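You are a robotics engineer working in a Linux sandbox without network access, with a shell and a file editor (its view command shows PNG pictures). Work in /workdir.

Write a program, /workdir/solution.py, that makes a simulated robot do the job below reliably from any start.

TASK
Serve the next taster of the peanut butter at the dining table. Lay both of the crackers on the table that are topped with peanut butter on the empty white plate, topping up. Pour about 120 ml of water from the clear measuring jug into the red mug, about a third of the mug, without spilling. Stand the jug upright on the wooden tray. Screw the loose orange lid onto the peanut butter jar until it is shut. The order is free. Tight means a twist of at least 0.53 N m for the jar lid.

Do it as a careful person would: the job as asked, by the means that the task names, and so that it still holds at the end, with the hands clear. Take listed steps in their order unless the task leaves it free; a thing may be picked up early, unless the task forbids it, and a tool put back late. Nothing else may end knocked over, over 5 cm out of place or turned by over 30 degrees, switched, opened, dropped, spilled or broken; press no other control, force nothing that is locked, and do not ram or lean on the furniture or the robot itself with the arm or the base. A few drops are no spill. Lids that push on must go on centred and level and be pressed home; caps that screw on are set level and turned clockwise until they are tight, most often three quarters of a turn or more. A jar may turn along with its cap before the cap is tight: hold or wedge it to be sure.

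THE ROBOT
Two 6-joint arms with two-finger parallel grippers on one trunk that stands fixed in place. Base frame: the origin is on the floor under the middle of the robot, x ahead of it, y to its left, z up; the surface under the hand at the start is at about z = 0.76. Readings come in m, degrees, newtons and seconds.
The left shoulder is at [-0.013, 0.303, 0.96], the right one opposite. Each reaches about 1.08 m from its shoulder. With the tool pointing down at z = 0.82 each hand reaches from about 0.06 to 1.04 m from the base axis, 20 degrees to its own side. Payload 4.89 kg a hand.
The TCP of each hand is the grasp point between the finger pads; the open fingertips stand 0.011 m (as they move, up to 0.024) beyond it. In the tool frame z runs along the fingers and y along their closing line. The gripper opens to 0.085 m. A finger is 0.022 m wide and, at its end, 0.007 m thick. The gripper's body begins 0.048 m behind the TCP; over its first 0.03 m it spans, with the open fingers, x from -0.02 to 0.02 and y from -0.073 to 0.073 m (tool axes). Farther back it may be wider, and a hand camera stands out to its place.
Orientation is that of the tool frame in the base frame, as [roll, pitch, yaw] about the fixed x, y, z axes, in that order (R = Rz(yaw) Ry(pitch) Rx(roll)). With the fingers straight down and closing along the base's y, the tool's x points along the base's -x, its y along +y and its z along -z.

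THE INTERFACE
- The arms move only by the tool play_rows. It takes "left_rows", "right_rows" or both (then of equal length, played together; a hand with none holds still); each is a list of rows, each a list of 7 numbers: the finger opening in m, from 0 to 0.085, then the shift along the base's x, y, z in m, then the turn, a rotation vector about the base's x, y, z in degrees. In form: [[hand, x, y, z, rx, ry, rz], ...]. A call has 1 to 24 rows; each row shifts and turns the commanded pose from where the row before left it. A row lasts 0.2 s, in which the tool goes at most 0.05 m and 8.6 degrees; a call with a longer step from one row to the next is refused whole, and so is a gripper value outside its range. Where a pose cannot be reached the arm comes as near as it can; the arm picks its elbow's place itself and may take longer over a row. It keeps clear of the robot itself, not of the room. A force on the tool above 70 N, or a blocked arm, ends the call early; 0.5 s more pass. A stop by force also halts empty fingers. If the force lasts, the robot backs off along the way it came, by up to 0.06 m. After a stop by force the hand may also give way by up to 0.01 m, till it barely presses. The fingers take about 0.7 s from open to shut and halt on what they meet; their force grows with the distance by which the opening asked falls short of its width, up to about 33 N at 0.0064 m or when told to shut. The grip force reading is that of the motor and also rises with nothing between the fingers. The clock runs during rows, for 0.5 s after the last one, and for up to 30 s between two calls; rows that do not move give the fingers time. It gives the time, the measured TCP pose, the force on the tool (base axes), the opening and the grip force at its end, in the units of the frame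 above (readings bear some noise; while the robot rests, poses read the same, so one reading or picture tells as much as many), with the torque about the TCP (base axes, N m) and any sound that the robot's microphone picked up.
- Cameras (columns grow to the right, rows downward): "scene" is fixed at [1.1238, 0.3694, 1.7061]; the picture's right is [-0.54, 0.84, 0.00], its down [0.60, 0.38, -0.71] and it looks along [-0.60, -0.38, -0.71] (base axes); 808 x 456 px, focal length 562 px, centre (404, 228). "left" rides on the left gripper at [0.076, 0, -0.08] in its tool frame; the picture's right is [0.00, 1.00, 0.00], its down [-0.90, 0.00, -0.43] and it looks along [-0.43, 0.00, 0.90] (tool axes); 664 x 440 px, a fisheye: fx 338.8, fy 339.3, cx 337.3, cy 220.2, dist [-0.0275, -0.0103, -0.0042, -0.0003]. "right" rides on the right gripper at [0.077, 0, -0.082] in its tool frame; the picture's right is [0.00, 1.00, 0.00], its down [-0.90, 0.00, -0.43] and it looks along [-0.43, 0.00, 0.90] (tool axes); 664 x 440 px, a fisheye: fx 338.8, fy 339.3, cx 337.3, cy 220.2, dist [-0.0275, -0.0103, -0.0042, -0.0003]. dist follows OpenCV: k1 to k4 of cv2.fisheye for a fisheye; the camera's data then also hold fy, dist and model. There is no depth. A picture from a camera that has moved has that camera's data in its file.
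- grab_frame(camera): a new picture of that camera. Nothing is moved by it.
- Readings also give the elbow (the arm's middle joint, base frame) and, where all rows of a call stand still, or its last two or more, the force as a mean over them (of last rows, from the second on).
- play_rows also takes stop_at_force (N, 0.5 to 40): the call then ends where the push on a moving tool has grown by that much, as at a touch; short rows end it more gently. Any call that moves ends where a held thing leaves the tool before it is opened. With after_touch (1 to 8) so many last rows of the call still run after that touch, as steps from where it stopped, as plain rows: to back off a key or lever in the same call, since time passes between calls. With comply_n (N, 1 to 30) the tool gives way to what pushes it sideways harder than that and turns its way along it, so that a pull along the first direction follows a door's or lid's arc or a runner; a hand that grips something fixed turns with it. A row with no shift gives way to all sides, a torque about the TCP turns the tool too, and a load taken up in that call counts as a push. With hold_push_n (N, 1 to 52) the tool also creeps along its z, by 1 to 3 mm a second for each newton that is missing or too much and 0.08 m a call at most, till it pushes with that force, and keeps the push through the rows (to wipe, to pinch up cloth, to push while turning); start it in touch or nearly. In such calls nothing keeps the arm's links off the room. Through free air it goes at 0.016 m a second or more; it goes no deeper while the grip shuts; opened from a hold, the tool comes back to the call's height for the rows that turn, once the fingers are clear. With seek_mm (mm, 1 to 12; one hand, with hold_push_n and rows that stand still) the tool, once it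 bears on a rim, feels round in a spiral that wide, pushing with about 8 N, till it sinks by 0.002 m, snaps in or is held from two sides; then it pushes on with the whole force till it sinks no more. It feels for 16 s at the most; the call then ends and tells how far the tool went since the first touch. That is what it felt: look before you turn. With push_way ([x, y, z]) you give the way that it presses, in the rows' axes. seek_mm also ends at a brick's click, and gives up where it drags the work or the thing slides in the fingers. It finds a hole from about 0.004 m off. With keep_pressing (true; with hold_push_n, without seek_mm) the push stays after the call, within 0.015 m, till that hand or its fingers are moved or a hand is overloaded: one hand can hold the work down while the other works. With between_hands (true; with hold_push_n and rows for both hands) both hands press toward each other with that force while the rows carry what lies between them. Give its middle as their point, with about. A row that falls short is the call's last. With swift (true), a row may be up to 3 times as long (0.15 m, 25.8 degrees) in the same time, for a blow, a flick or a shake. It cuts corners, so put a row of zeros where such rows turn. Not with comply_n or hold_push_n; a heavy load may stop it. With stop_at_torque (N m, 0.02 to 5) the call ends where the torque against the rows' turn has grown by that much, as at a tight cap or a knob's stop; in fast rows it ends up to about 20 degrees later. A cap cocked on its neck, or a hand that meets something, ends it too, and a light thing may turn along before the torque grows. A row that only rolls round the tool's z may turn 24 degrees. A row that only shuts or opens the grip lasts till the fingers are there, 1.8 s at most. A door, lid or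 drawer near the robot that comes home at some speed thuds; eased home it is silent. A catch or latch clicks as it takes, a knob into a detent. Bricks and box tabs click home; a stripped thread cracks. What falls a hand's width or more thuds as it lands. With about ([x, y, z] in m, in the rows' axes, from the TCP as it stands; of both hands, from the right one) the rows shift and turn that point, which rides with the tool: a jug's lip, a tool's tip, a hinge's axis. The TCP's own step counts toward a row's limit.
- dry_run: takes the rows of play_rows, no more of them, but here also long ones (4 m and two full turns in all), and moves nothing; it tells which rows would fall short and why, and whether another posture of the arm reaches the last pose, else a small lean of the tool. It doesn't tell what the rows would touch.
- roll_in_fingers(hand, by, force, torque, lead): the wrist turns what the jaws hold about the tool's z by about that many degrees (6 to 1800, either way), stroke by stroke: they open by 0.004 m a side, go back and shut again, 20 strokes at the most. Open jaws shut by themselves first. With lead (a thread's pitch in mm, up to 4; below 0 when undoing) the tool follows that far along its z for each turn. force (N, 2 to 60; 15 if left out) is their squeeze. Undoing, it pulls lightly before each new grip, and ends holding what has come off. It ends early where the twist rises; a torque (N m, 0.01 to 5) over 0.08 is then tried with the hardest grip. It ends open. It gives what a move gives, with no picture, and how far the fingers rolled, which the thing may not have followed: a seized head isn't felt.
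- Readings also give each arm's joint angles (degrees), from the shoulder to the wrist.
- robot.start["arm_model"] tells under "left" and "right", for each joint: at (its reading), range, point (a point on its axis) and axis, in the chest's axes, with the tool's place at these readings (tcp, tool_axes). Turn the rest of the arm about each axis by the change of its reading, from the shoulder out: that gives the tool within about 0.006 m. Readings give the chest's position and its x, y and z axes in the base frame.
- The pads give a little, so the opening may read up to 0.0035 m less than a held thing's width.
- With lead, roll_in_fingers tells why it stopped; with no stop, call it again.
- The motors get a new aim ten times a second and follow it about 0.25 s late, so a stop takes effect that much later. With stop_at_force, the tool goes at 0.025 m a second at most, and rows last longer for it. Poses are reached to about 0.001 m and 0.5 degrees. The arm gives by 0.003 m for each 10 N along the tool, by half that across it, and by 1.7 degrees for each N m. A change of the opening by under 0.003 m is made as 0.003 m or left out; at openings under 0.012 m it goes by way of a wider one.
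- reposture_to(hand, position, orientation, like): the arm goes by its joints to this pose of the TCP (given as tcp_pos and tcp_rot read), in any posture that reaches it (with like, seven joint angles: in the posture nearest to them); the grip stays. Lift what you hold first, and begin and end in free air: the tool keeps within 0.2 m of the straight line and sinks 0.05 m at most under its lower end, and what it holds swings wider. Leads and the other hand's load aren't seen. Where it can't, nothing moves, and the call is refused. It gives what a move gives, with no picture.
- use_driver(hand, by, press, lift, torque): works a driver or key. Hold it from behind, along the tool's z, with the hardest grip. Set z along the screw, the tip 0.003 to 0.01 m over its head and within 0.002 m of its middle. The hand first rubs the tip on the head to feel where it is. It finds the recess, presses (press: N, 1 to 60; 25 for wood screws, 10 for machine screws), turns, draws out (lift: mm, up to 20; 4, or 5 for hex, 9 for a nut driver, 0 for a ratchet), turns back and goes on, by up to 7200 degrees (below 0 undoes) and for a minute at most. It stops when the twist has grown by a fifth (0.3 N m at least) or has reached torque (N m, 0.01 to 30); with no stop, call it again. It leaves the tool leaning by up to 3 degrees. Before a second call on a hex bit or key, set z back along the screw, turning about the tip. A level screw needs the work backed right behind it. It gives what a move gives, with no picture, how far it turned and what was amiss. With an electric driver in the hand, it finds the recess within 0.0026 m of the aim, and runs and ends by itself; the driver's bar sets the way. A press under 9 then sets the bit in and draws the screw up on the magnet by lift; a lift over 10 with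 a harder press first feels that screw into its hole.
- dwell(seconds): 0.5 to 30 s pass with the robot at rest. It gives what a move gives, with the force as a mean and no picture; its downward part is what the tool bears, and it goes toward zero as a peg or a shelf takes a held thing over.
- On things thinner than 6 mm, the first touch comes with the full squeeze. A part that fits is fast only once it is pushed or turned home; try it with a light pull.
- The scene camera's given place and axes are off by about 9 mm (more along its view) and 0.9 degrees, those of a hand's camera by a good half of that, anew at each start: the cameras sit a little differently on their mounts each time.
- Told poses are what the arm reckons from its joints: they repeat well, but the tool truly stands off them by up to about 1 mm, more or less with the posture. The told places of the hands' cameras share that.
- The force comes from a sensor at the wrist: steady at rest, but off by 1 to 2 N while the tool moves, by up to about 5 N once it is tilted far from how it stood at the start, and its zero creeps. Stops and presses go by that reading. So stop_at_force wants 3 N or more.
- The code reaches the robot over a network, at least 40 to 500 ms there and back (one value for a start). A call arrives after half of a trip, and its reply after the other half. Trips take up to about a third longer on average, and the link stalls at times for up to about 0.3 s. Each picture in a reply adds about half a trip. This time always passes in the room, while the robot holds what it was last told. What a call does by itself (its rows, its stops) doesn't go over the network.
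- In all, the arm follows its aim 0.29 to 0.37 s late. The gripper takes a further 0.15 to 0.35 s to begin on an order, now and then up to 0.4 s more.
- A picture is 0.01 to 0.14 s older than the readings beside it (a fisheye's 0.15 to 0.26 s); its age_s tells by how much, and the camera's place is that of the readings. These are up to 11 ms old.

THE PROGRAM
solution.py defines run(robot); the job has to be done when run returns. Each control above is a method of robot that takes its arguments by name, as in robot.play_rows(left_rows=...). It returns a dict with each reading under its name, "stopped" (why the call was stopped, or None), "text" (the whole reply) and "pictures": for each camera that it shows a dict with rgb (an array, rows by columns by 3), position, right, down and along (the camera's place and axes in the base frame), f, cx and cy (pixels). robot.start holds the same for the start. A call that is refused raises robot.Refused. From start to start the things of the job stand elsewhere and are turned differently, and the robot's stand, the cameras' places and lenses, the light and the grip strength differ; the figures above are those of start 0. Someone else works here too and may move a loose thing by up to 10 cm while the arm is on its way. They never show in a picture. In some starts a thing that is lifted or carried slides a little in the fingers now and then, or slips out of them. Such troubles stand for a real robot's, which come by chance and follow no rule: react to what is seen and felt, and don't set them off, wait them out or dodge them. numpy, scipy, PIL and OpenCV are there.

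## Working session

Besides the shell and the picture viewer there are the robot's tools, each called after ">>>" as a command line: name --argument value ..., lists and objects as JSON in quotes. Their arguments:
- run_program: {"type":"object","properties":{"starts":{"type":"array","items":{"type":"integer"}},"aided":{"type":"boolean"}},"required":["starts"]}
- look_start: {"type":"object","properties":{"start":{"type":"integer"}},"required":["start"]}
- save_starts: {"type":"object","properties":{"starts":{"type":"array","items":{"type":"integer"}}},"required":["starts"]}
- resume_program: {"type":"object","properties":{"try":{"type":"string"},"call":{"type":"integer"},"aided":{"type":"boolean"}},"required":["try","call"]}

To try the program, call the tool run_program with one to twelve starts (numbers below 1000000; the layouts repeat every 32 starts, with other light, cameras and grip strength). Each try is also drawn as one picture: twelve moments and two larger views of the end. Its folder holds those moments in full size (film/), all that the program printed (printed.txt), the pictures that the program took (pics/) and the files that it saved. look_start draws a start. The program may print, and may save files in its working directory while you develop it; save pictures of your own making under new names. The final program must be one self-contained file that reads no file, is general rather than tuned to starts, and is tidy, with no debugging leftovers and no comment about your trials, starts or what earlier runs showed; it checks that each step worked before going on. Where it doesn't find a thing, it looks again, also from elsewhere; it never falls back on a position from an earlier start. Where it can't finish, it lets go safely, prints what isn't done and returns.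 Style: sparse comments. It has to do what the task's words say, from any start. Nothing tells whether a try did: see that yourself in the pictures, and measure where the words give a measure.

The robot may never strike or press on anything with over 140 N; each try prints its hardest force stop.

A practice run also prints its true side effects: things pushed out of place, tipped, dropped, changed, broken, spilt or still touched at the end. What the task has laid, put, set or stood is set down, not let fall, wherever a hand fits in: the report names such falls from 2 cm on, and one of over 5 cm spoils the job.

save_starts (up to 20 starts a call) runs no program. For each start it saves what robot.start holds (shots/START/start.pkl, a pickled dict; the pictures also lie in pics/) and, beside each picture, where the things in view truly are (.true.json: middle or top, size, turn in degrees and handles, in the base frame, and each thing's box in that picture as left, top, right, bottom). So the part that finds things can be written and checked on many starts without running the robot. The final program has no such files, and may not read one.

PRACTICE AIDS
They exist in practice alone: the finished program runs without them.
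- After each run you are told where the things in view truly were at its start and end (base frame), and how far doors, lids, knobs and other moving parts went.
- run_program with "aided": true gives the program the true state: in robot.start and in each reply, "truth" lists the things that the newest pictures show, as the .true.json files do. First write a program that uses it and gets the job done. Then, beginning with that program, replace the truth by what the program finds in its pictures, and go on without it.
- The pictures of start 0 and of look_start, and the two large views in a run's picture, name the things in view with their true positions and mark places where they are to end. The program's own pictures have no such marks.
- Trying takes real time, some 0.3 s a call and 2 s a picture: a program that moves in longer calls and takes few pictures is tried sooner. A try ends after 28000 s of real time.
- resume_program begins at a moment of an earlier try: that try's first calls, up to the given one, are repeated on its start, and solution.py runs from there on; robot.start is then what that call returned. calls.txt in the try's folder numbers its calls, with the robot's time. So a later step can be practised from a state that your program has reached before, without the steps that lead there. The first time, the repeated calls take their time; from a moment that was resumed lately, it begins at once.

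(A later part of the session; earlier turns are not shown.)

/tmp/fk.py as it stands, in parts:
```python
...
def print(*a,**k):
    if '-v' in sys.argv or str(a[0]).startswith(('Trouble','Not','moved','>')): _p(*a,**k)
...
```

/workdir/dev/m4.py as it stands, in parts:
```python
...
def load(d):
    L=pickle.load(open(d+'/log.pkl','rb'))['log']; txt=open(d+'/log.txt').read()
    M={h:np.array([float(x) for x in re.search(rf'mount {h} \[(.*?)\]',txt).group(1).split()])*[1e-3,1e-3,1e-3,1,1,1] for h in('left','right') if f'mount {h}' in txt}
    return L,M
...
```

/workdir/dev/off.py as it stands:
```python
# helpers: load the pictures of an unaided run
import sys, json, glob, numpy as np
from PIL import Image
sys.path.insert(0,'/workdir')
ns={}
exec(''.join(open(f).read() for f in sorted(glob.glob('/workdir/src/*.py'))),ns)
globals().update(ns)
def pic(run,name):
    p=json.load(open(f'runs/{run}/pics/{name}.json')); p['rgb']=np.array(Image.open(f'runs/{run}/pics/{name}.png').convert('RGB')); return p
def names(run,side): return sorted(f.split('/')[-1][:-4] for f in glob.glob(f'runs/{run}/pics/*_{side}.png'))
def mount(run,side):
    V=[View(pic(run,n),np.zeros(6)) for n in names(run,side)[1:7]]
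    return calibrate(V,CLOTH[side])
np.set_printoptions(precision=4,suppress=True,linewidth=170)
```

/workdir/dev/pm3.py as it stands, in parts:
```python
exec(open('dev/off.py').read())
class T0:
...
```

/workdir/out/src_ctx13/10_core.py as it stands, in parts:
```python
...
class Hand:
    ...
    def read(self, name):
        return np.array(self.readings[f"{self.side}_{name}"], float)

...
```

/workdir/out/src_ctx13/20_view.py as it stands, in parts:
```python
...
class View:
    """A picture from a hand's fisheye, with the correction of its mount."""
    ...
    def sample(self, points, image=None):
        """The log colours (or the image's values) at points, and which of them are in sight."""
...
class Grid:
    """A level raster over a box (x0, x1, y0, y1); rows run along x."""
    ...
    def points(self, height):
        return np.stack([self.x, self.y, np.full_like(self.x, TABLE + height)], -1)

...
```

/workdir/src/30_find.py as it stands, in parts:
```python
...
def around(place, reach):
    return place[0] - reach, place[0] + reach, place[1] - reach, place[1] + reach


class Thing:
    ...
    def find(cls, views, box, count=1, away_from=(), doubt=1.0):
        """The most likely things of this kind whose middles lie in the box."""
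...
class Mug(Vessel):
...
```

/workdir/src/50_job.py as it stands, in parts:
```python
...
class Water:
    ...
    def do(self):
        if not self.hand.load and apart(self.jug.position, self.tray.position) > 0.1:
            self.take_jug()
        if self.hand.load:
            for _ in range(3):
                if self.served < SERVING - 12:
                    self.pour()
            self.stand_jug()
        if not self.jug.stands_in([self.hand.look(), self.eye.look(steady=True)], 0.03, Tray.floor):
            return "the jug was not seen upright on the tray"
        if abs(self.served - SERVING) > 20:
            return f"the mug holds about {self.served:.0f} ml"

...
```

View /workdir/out/c.png

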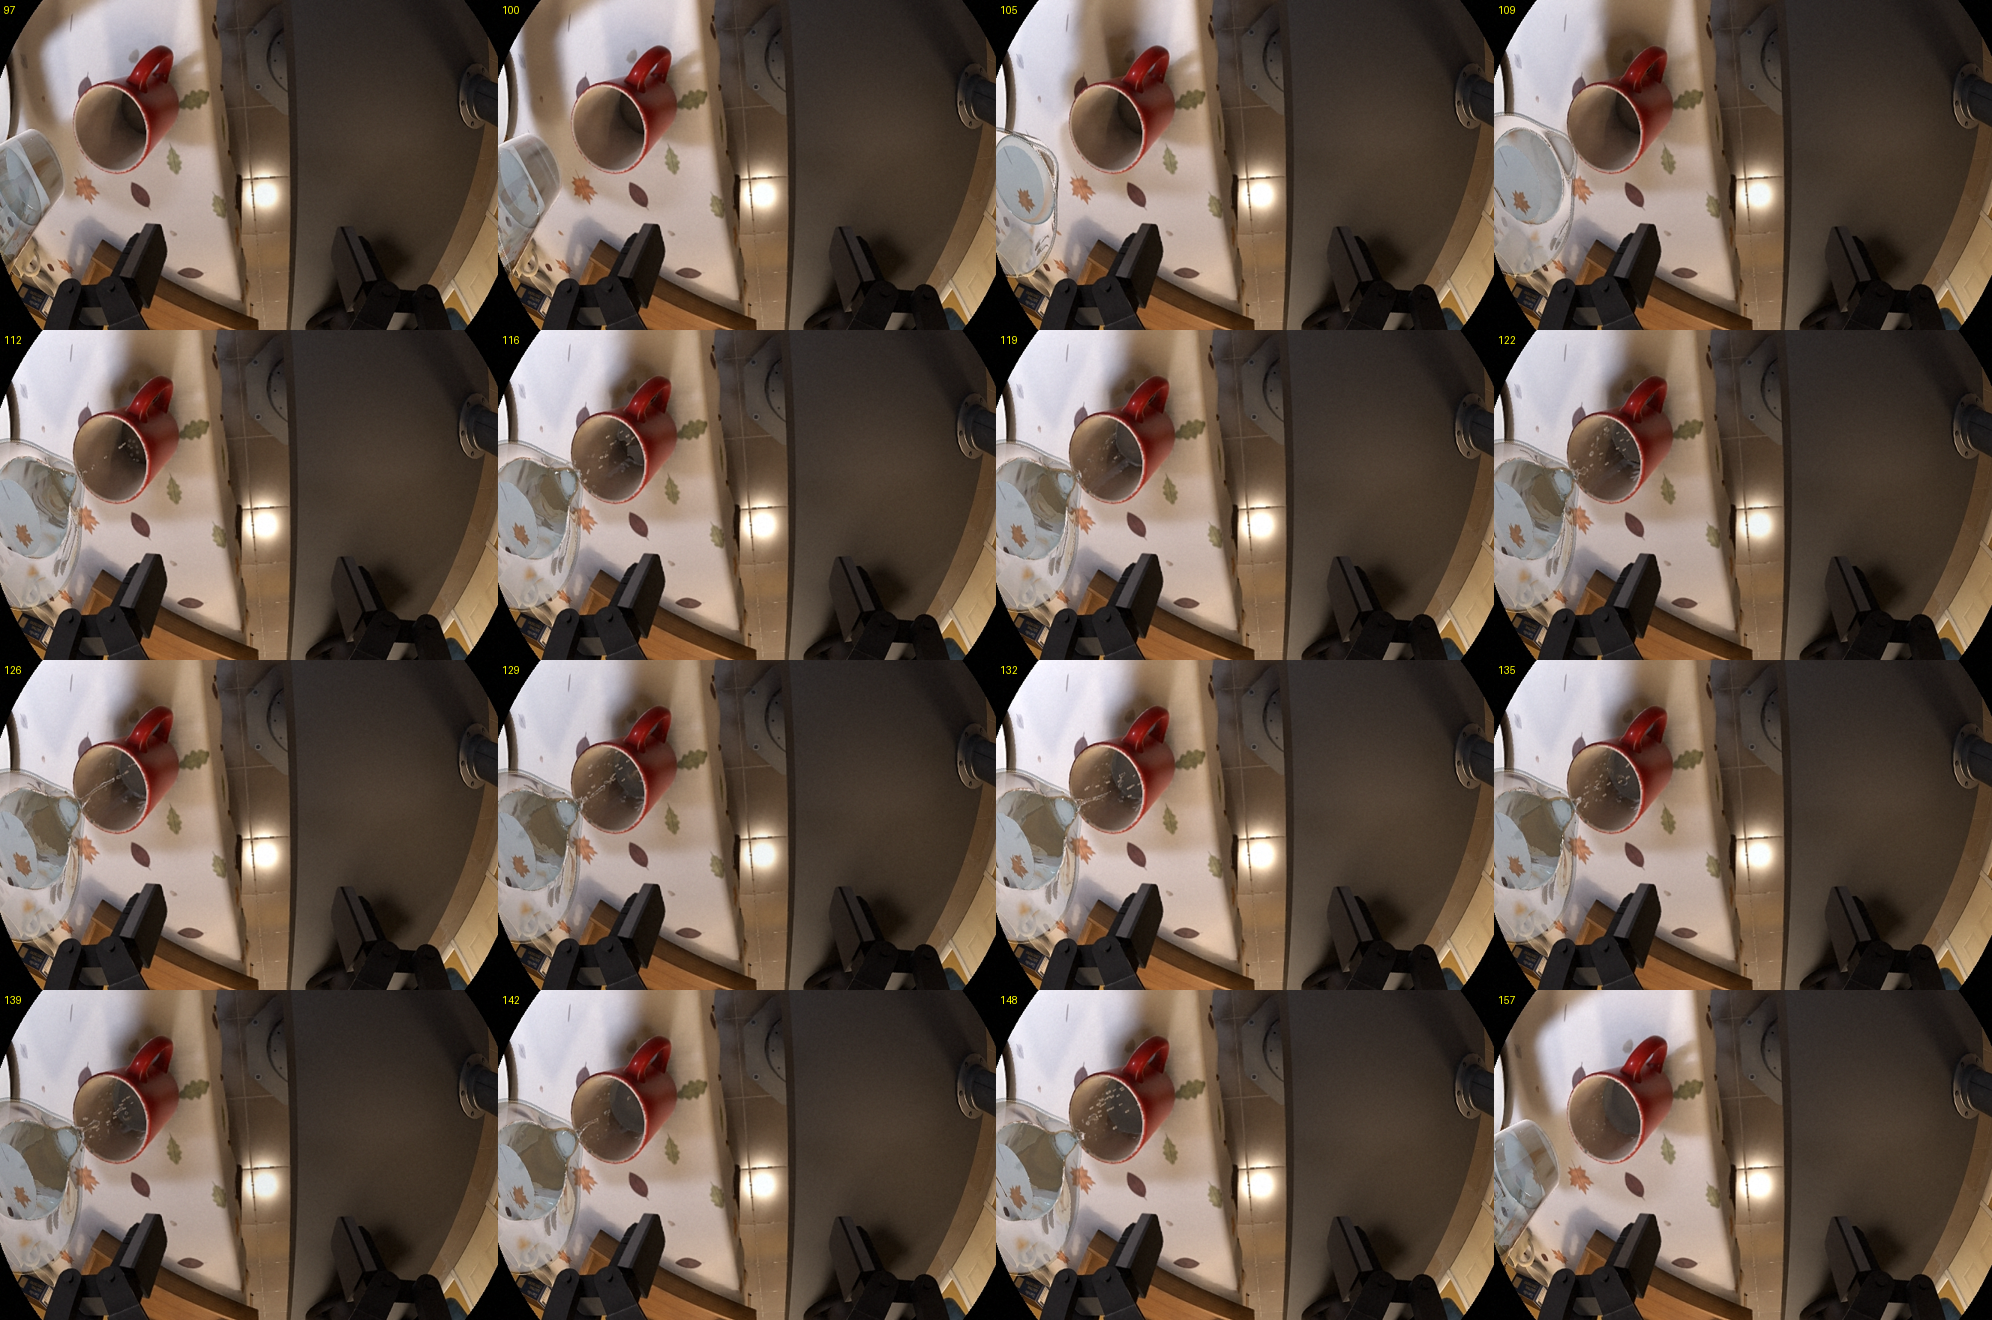

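```bash
cd /workdir && cat > dev/wet.py <<'E'
# wet.py RUN... : the cloth round the red mug at the start and the end
import glob,sys,numpy as np,cv2
from PIL import Image, ImageDraw
ims=[]
for r in sys.argv[1:]:
  for d in sorted(glob.glob(f'runs/{r}_*')):
    f=sorted(glob.glob(d+'/film/*.png'))
    a,b=(np.array(Image.open(x).convert('RGB')).astype(float) for x in (f[0],f[-1]))
    red=((b[...,0]>2.6*b[...,1])&(b[...,0]>2.4*b[...,2])&(b[...,0]>55)&(a[...,0]>2.6*a[...,1])&(a[...,0]>2.4*a[...,2])).astype(np.uint8)
    red[:,:200]=0; red[260:]=0
    n,l,s,c=cv2.connectedComponentsWithStats(cv2.morphologyEx(red,cv2.MORPH_OPEN,np.ones((3,3))))
    if n<2: print('no mug',d); continue
    k=1+s[1:,4].argmax(); x,y=c[k]
    box=(int(x-60),int(y-30),int(x+60),int(y+60))
    im=Image.fromarray(b.astype(np.uint8)).crop(box).resize((280,210),Image.BICUBIC)
    ImageDraw.Draw(im).text((4,4),d.split('start')[1],fill=(255,255,0)); ims.append(im)
m=Image.new('RGB',(7*280,((len(ims)+6)//7)*210))
for i,p in enumerate(ims): m.paste(p,(280*(i%7),210*(i//7)))
m.save('out/c.png')
E
python3 dev/wet.py 043 044 045 049
```

```text
(no output)
```

View /workdir/out/c.png

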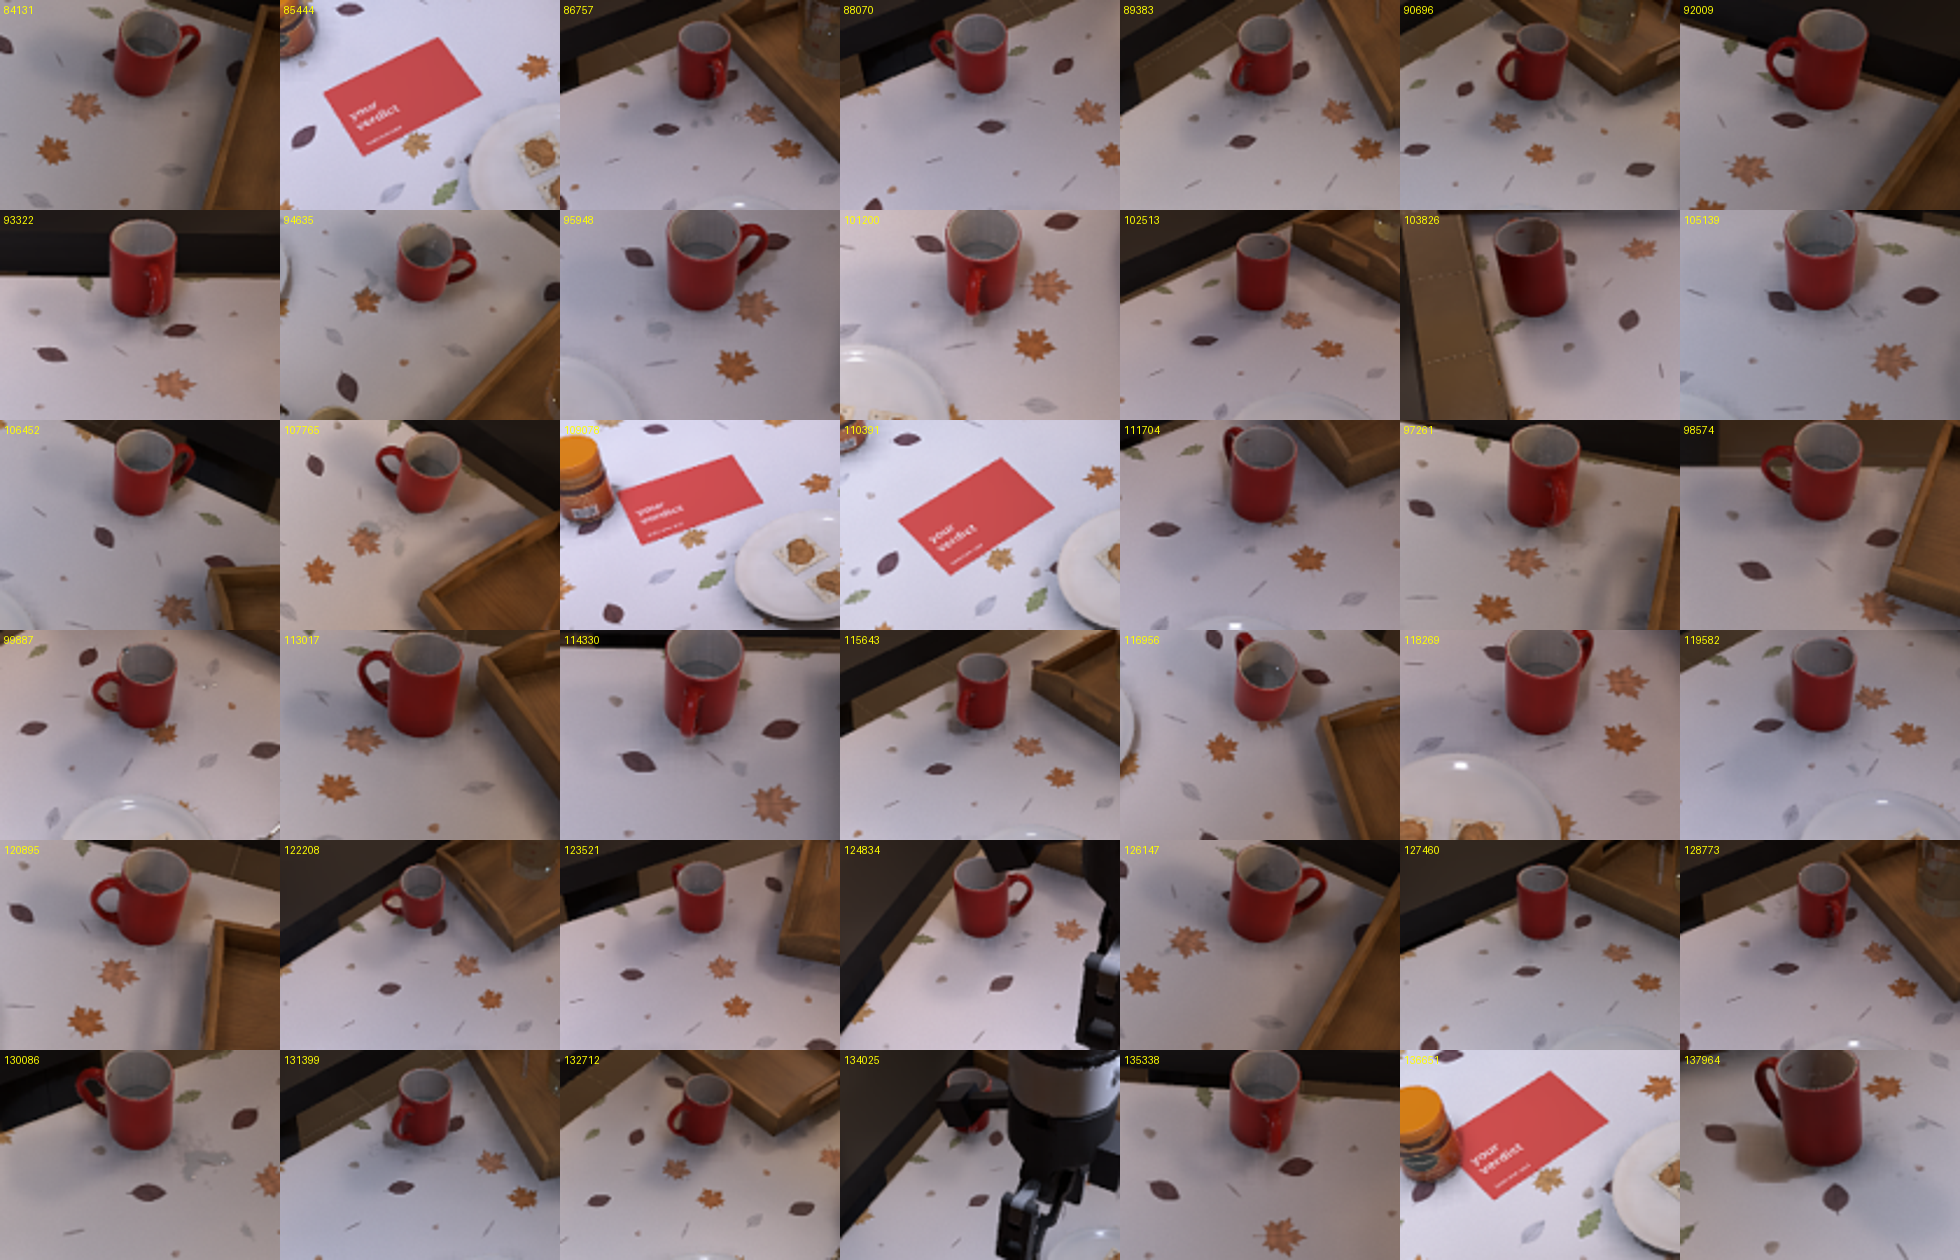

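```bash
cd /workdir && cat > dev/wet2.py <<'E'
exec(open('dev/off.py').read())
from PIL import ImageDraw
out=[]
for run in sys.argv[1:]:
    run=glob.glob(f'runs/04?_start{run}')[0].split('/')[1]
    m=mount(run,'left'); N=names(run,'left')[7:]
    V=[(n,View(pic(run,n),m)) for n in N]
    keys=[tuple(v.told[0].round(3)) for n,v in V]
    key=max(keys,key=keys.count); I=[i for i,k in enumerate(keys) if np.abs(np.subtract(k,key)).max()<.002]
    mug=max(Mug.find([V[I[0]][1]],around(V[I[0]][1].position,.16),2),key=lambda t:t.rating)
    # pour azimuth from right camera
    n=int(V[I[-3]][0][:3])+1
    pr=json.load(open(f'runs/{run}/pics/{n:03d}_right.json'))
    print(run,mug.position,'right cam',np.round(pr['position'],3),'along',np.round(pr['along'],2),'n pour pics',len(I))
    g=Grid(around(mug.position,.15),0.0008)
    row=[]
    for i in (I[0]-1,I[0],I[-1],I[-1]+1):
        v=V[i][1]; c,s=v.sample(g.points(0),v.rgb)
        im=Image.fromarray((c*s[...,None]).astype(np.uint8)); d=ImageDraw.Draw(im); d.text((3,3),run[9:]+' '+V[i][0],fill=(255,255,0))
        r=0.04/0.0008; cc=0.15/0.0008; d.ellipse((cc-r,cc-r,cc+r,cc+r),outline=(0,255,0))
        row.append(im)
    out.append(row)
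W=out[0][0].size[0]
M=Image.new('RGB',(4*W,W*len(out)))
for j,row in enumerate(out):
    for i,im in enumerate(row): M.paste(im,(i*W,j*W))
M.save('out/c.png')
E
python3 dev/wet2.py 130086 95948 94635
```

```text
049_start130086 [0.3221 0.0095 0.76  ] right cam [ 0.371 -0.028  1.064] along [ 0.4   0.83 -0.38] n pour pics 18
043_start95948 [0.4422 0.0523 0.76  ] right cam [ 0.471 -0.005  1.063] along [ 0.72  0.57 -0.38] n pour pics 19
043_start94635 [0.4111 0.1345 0.76  ] right cam [0.432 0.075 1.065] along [ 0.77  0.52 -0.36] n pour pics 21
```

View /workdir/out/c.png

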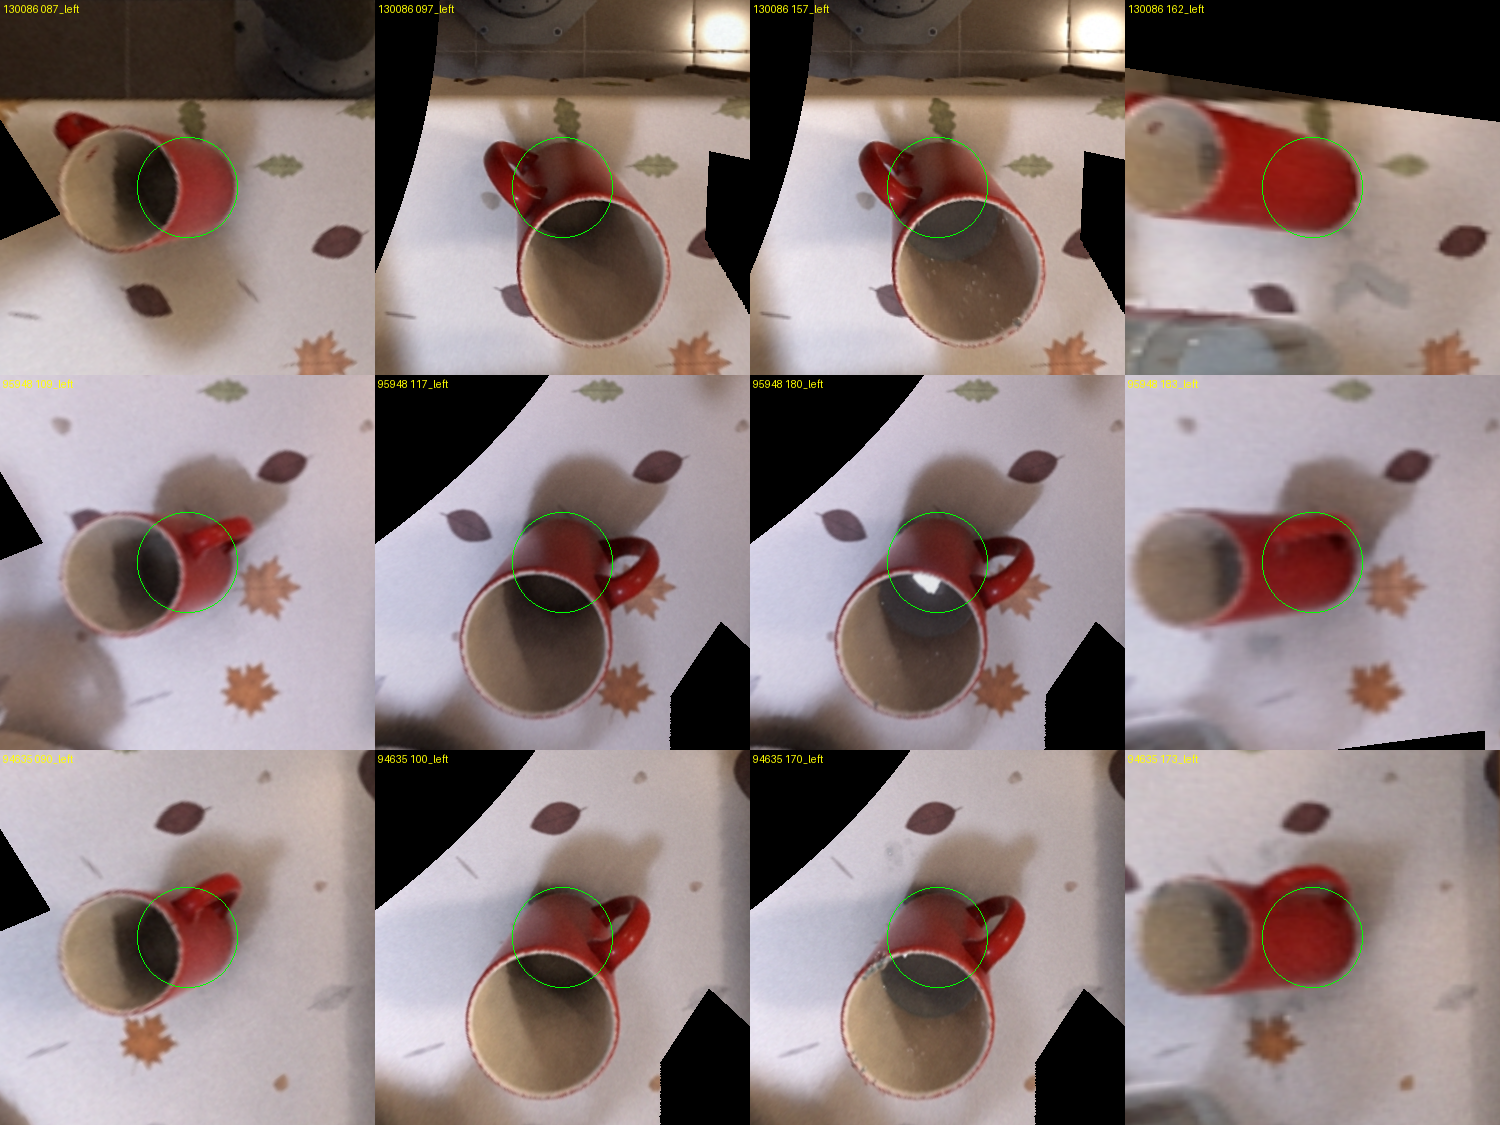

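```bash
cd /workdir; grep -rIl -i "spil" --include=*.txt --include=*.md --include=*.json . | head; ls; ls runs/049_start130086; python3 - <<'E'
from PIL import Image, ImageDraw
run='049_start130086'
ns=[112,116,119,122,126,129,132,135,139,142,145,148]
M=Image.new('RGB',(4*480,3*420))
for i,n in enumerate(ns):
    im=Image.open(f'runs/{run}/pics/{n:03d}_left.png').convert('RGB').crop((20,100,212,268)).resize((480,420),Image.BICUBIC)
    ImageDraw.Draw(im).text((4,4),str(n),fill=(255,255,0)); M.paste(im,(480*(i%4),420*(i//4)))
M.save('out/c.png')
E
```

```text
__pycache__
build.sh
dev
out
pics
runs
shots
solution.py
src
start0
calls.txt
film
film.png
pics
printed.txt
solution.py
```

View /workdir/out/c.png

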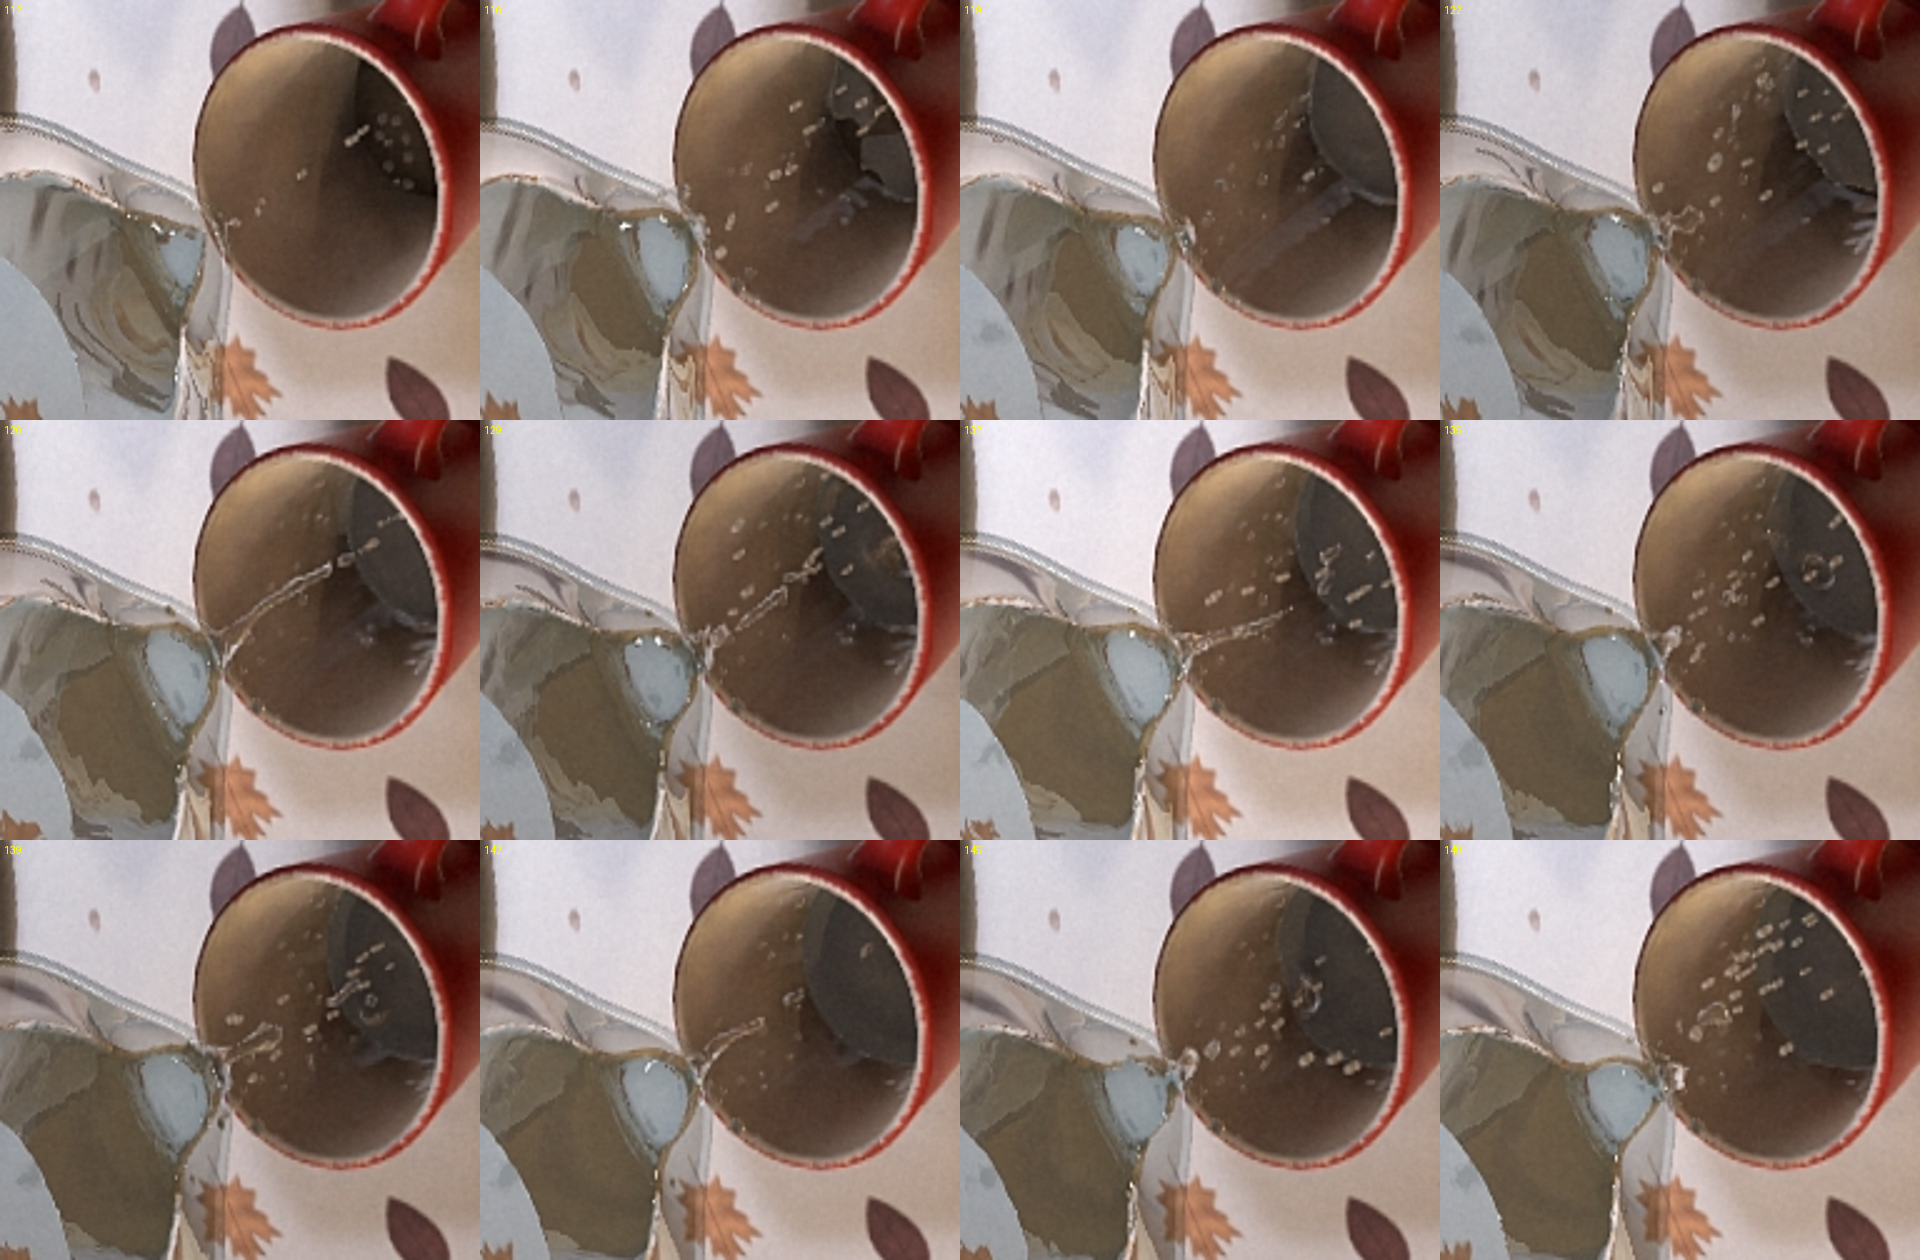

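```bash
cd /workdir; ls dev; cat dev/rec.py | head -60
```

```text
al.py
all.sh
c1.py
c2.py
c3.py
c4.py
c5.py
c6.py
c7.py
c8.py
c9.py
collect.py
data.py
dead.py
e1.py
e10.py
e11.py
e12.py
e13.py
e2.py
e3.py
e4.py
e5.py
e6.py
e7.py
e8.py
e9.py
ed.py
ends.py
fake.py
fake2.py
fake3.py
j1.py
j2.py
j3.py
j4.py
j5.py
j6.py
j7.py
j8.py
k1.py
k2.py
k3.py
k4.py
k5.py
k6.py
k7.py
k8.py
k9.py
kin.py
l1.py
l10.py
l11.py
l2.py
l3.py
l4.py
l5.py
l6.py
l7.py
l8.py
l9.py
lib0.py
lib1.py
low.py
m1.py
m2.py
m3.py
m4.py
m5.py
map.py
mont.py
ms.py
mv.py
mv2.py
mv3.py
n1.py
o1.py
o2.py
o3.py
o4.py
o5.py
o6.py
off.py
p1.py
p2.py
pm1.py
pm2.py
pm3.py
pm4.py
pm5.py
pm6.py
pm7.py
r1.py
r2.py
r3.py
rec.py
s1.py
seq.py
show.py
st1.py
st2.py
t1.py
t2.py
tab.py
tr.py
u1.py
vis0.py
w1.py
w2.py
w3.py
wet.py
wet2.py
x1.py


# ---- dev recorder
import pickle as _pk, sys as _sys, traceback as _tb
_LOG=[]; TRUTH=[]
class _Rec:
    def __init__(s,robot): s._r=robot; s.start=robot.start; s.Refused=robot.Refused; s.last=robot.start; s.n=0; s._t(robot.start)
    now=[]
    def _t(s,r):
        for t in r.get('truth') or []:
            if 'centre' not in t: continue
            same=[o for o in TRUTH if o['name']==t['name']]
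            if t['name'] in('mug','topped cracker','peanut butter dollop','teaspoon'): same=[o for o in same if apart(o['centre'],t['centre'])<.03]
            for o in same: TRUTH.remove(o)
            TRUTH.append(t)
        s.now=TRUTH
    def __getattr__(s,name):
        f=getattr(s._r,name)
        def call(**k):
            r=f(**k); s._t(r); s.n+=1
            fr=_sys._getframe(1); st=[]
            while fr and fr.f_code.co_name!='run': st.append(fr.f_code.co_name); fr=fr.f_back
            e=dict(call=name,n=s.n,stack=st[::-1],truth=r.get('truth'),opt={a:b for a,b in k.items() if 'rows' not in a},tag=getattr(s,'_tag',''))
            if name=='grab_frame':
                p=dict(r['pictures'][k['camera']]); p['png']=cv2.imencode('.png',p.pop('rgb'))[1]; e['pic']=p
            else: s.last=r
            e['state']={a:b for a,b in s.last.items() if a not in('pictures','arm_model','truth','text')}
            _LOG.append(e); return r
        return call
    _tag=''
_print=print; _F=open('log.txt','w'); _RB=[]
def print(*a,**k):
    t=_RB[0].last.get('clock',0) if _RB else 0
    a=[round(float(x),4) if isinstance(x,float) else x for x in a]
    _print(f'{_RB[0].n if _RB else 0:4d} {t:6.1f}',*a,file=_F,flush=True)
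    if str(a[0]).startswith(('Trouble','Not done','served')): _print(_RB[0].n,*a)
_NM={'cracker':'topped cracker','lid':'jar lid','jar':'peanut butter jar','plate':'snack plate','red mug':'mug','jug':'measuring jug','tray':'wooden tray','cruet stand':'pine cone'}
def _err(th):
    T=[t for t in _RB[0].now if t['name']==_NM[th.name]]
    if not T: return ''
    ax=lambda t:np.array(t['centre'])-{'mug':.019,'measuring jug':.015}.get(t['name'],0)*heading(t['yaw'])
    t=min(T,key=lambda t:apart(ax(t),th.position)); e=((th.position-ax(t))[:2]*1e3).round(1)
    return f'err {e} '+(f'{wrap(th.yaw-t["yaw"]-180*(th.name=="jug"),th.period):.1f}' if th.period else '')+(' BIG' if np.hypot(*e)>6 else '')
def _hook(cls,name,after):
    f=getattr(cls,name)
    def g(s,*a,**k):
        pre=getattr(a[0],'grasp',None) if a else None
        r=f(s,*a,**k); after(s,a,r,pre); return r
    setattr(cls,name,g)
if 'Table' in globals():
    _hook(Table,'update',lambda s,a,r,p:print('update',a[0].name,a[0].position[:2],'off',r,'rating',round(a[0].rating,2),_err(a[0])))
    _hook(Table,'explore',lambda s,a,r,p:[print('seek',t.name,t.position[:2],round(t.rating,2),_err(t)) for t in s.things])
    _hook(Table,'survey',lambda s,a,r,p:print('mount',a[0].side,a[0].mount*[1e3,1e3,1e3,1,1,1]))
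    _hook(Table,'seize',lambda s,a,r,p:print('took',a[1].name,a[0].side,'yaw',round(a[0].yaw),'lean',round(np.linalg.norm(swing_and_yaw(a[0].pose.rotation)[0])),'w',a[0].width,'h',a[0].pose.height))
    _hook(Table,'gauge',lambda s,a,r,p:print('gauge',a[1].name,r,_err(a[1])))
    _hook(Mug,'water',lambda s,a,r,p:print('level',r and round(r),'tilt',_W and round(_W[0].tilt,1)))
    _W=[]; _hook(Water,'__init__',lambda s,a,r,p:_W.append(s))
    _hook(Water,'pour',lambda s,a,r,p:print('served',round(s.served),'az',s.azimuth))
    _hook(Closing,'stroke',lambda s,a,r,p:print('stroke',r,'turned',round(s.turned),'moment',s.left.read('moment')[2],'h',s.left.pose.height))
    _hook(Closing,'screw',lambda s,a,r,p:print('served lid turned',round(s.turned)))
```

```bash
cd /workdir && cat runs/049_start130086/pics/130_right.json; cat dev/st1.py | head -40; nproc; python3 - <<'E'
import pickle,glob
f=sorted(glob.glob('shots/*/start.pkl'))[0]; s=pickle.load(open(f,'rb')); print(f,[k for k in s]); print({k:v for k,v in s['pictures']['right'].items() if k!='rgb'}, s['right_tcp_pos'],s['right_tcp_rot'])
E
```

```text
{"position": [0.3791, -0.0278, 1.0632], "right": [0.5496, 0.1403, 0.8235], "down": [0.7413, -0.5364, -0.4034], "along": [0.3851, 0.8322, -0.3989], "f": 338.8, "cx": 337.3, "cy": 220.2, "fy": 339.3, "dist": [-0.0275, -0.0103, -0.0042, -0.0003], "model": "fisheye", "age_s": 0.222}# stains: ratio of the watch view after the pour to the one before (same jug pose), around the mug
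import sys,glob,pickle,cv2,numpy as np
ims=[]
for d in sorted(sum((glob.glob(f'runs/{r}_start*') for r in sys.argv[1:]),[])):
    L=pickle.load(open(d+'/log.pkl','rb'))['log']
    P=[e for e in L if 'pic' in e and e['opt']['camera']=='left' and e['stack'][-3:]==['pour','confirm','look'] or 'pic' in e and e['stack'][-2:]==['pour','look']]
    if len(P)<2: continue
    a,b=(cv2.GaussianBlur(cv2.imdecode(e['pic']['png'],1).astype(np.float32),(0,0),1.2).mean(2)+5 for e in P[-2:])
    r=np.log(b/a); r-=cv2.medianBlur(np.clip(r*100+128,0,255).astype(np.uint8),61)/100-1.28
    im=np.clip(128+r*700,0,255).astype(np.uint8); im=np.dstack([im]*3)//2+cv2.imdecode(P[-1]['pic']['png'],1)[:,:,::-1]//2
    im=cv2.resize(im[:370],None,fx=.56,fy=.56,interpolation=cv2.INTER_AREA); cv2.putText(im,d[5:],(5,15),0,.5,(0,255,255),1); ims.append(im)
while len(ims)%4: ims.append(ims[0]*0)
cv2.imwrite('out/a.png',np.vstack([np.hstack(ims[i:i+4]) for i in range(0,len(ims),4)]))
2
shots/0/start.pkl ['stopped', 'text', 'clock', 'left_tcp_pos', 'left_tcp_rot', 'left_force', 'left_moment', 'left_grip_width', 'left_grasp_force', 'left_joint angles', 'left_elbow', 'right_tcp_pos', 'right_tcp_rot', 'right_force', 'right_moment', 'right_grip_width', 'right_grasp_force', 'right_joint angles', 'right_elbow', 'chest position', 'chest axes', 'pictures', 'arm_model']
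{'position': array([ 0.3953, -0.4959,  1.2697]), 'right': array([8.e-04, 1.e+00, 0.e+00]), 'down': array([ 9.026e-01, -7.000e-04,  4.304e-01]), 'along': array([ 4.304e-01, -3.000e-04, -9.026e-01]), 'f': 338.8, 'cx': 337.3, 'cy': 220.2, 'fy': 339.3, 'dist': array([-0.0275, -0.0103, -0.0042, -0.0003]), 'model': 'fisheye', 'age_s': 0.229} [0.472, -0.4956, 1.1885] [-180.0, 0.0, 180.0]
```

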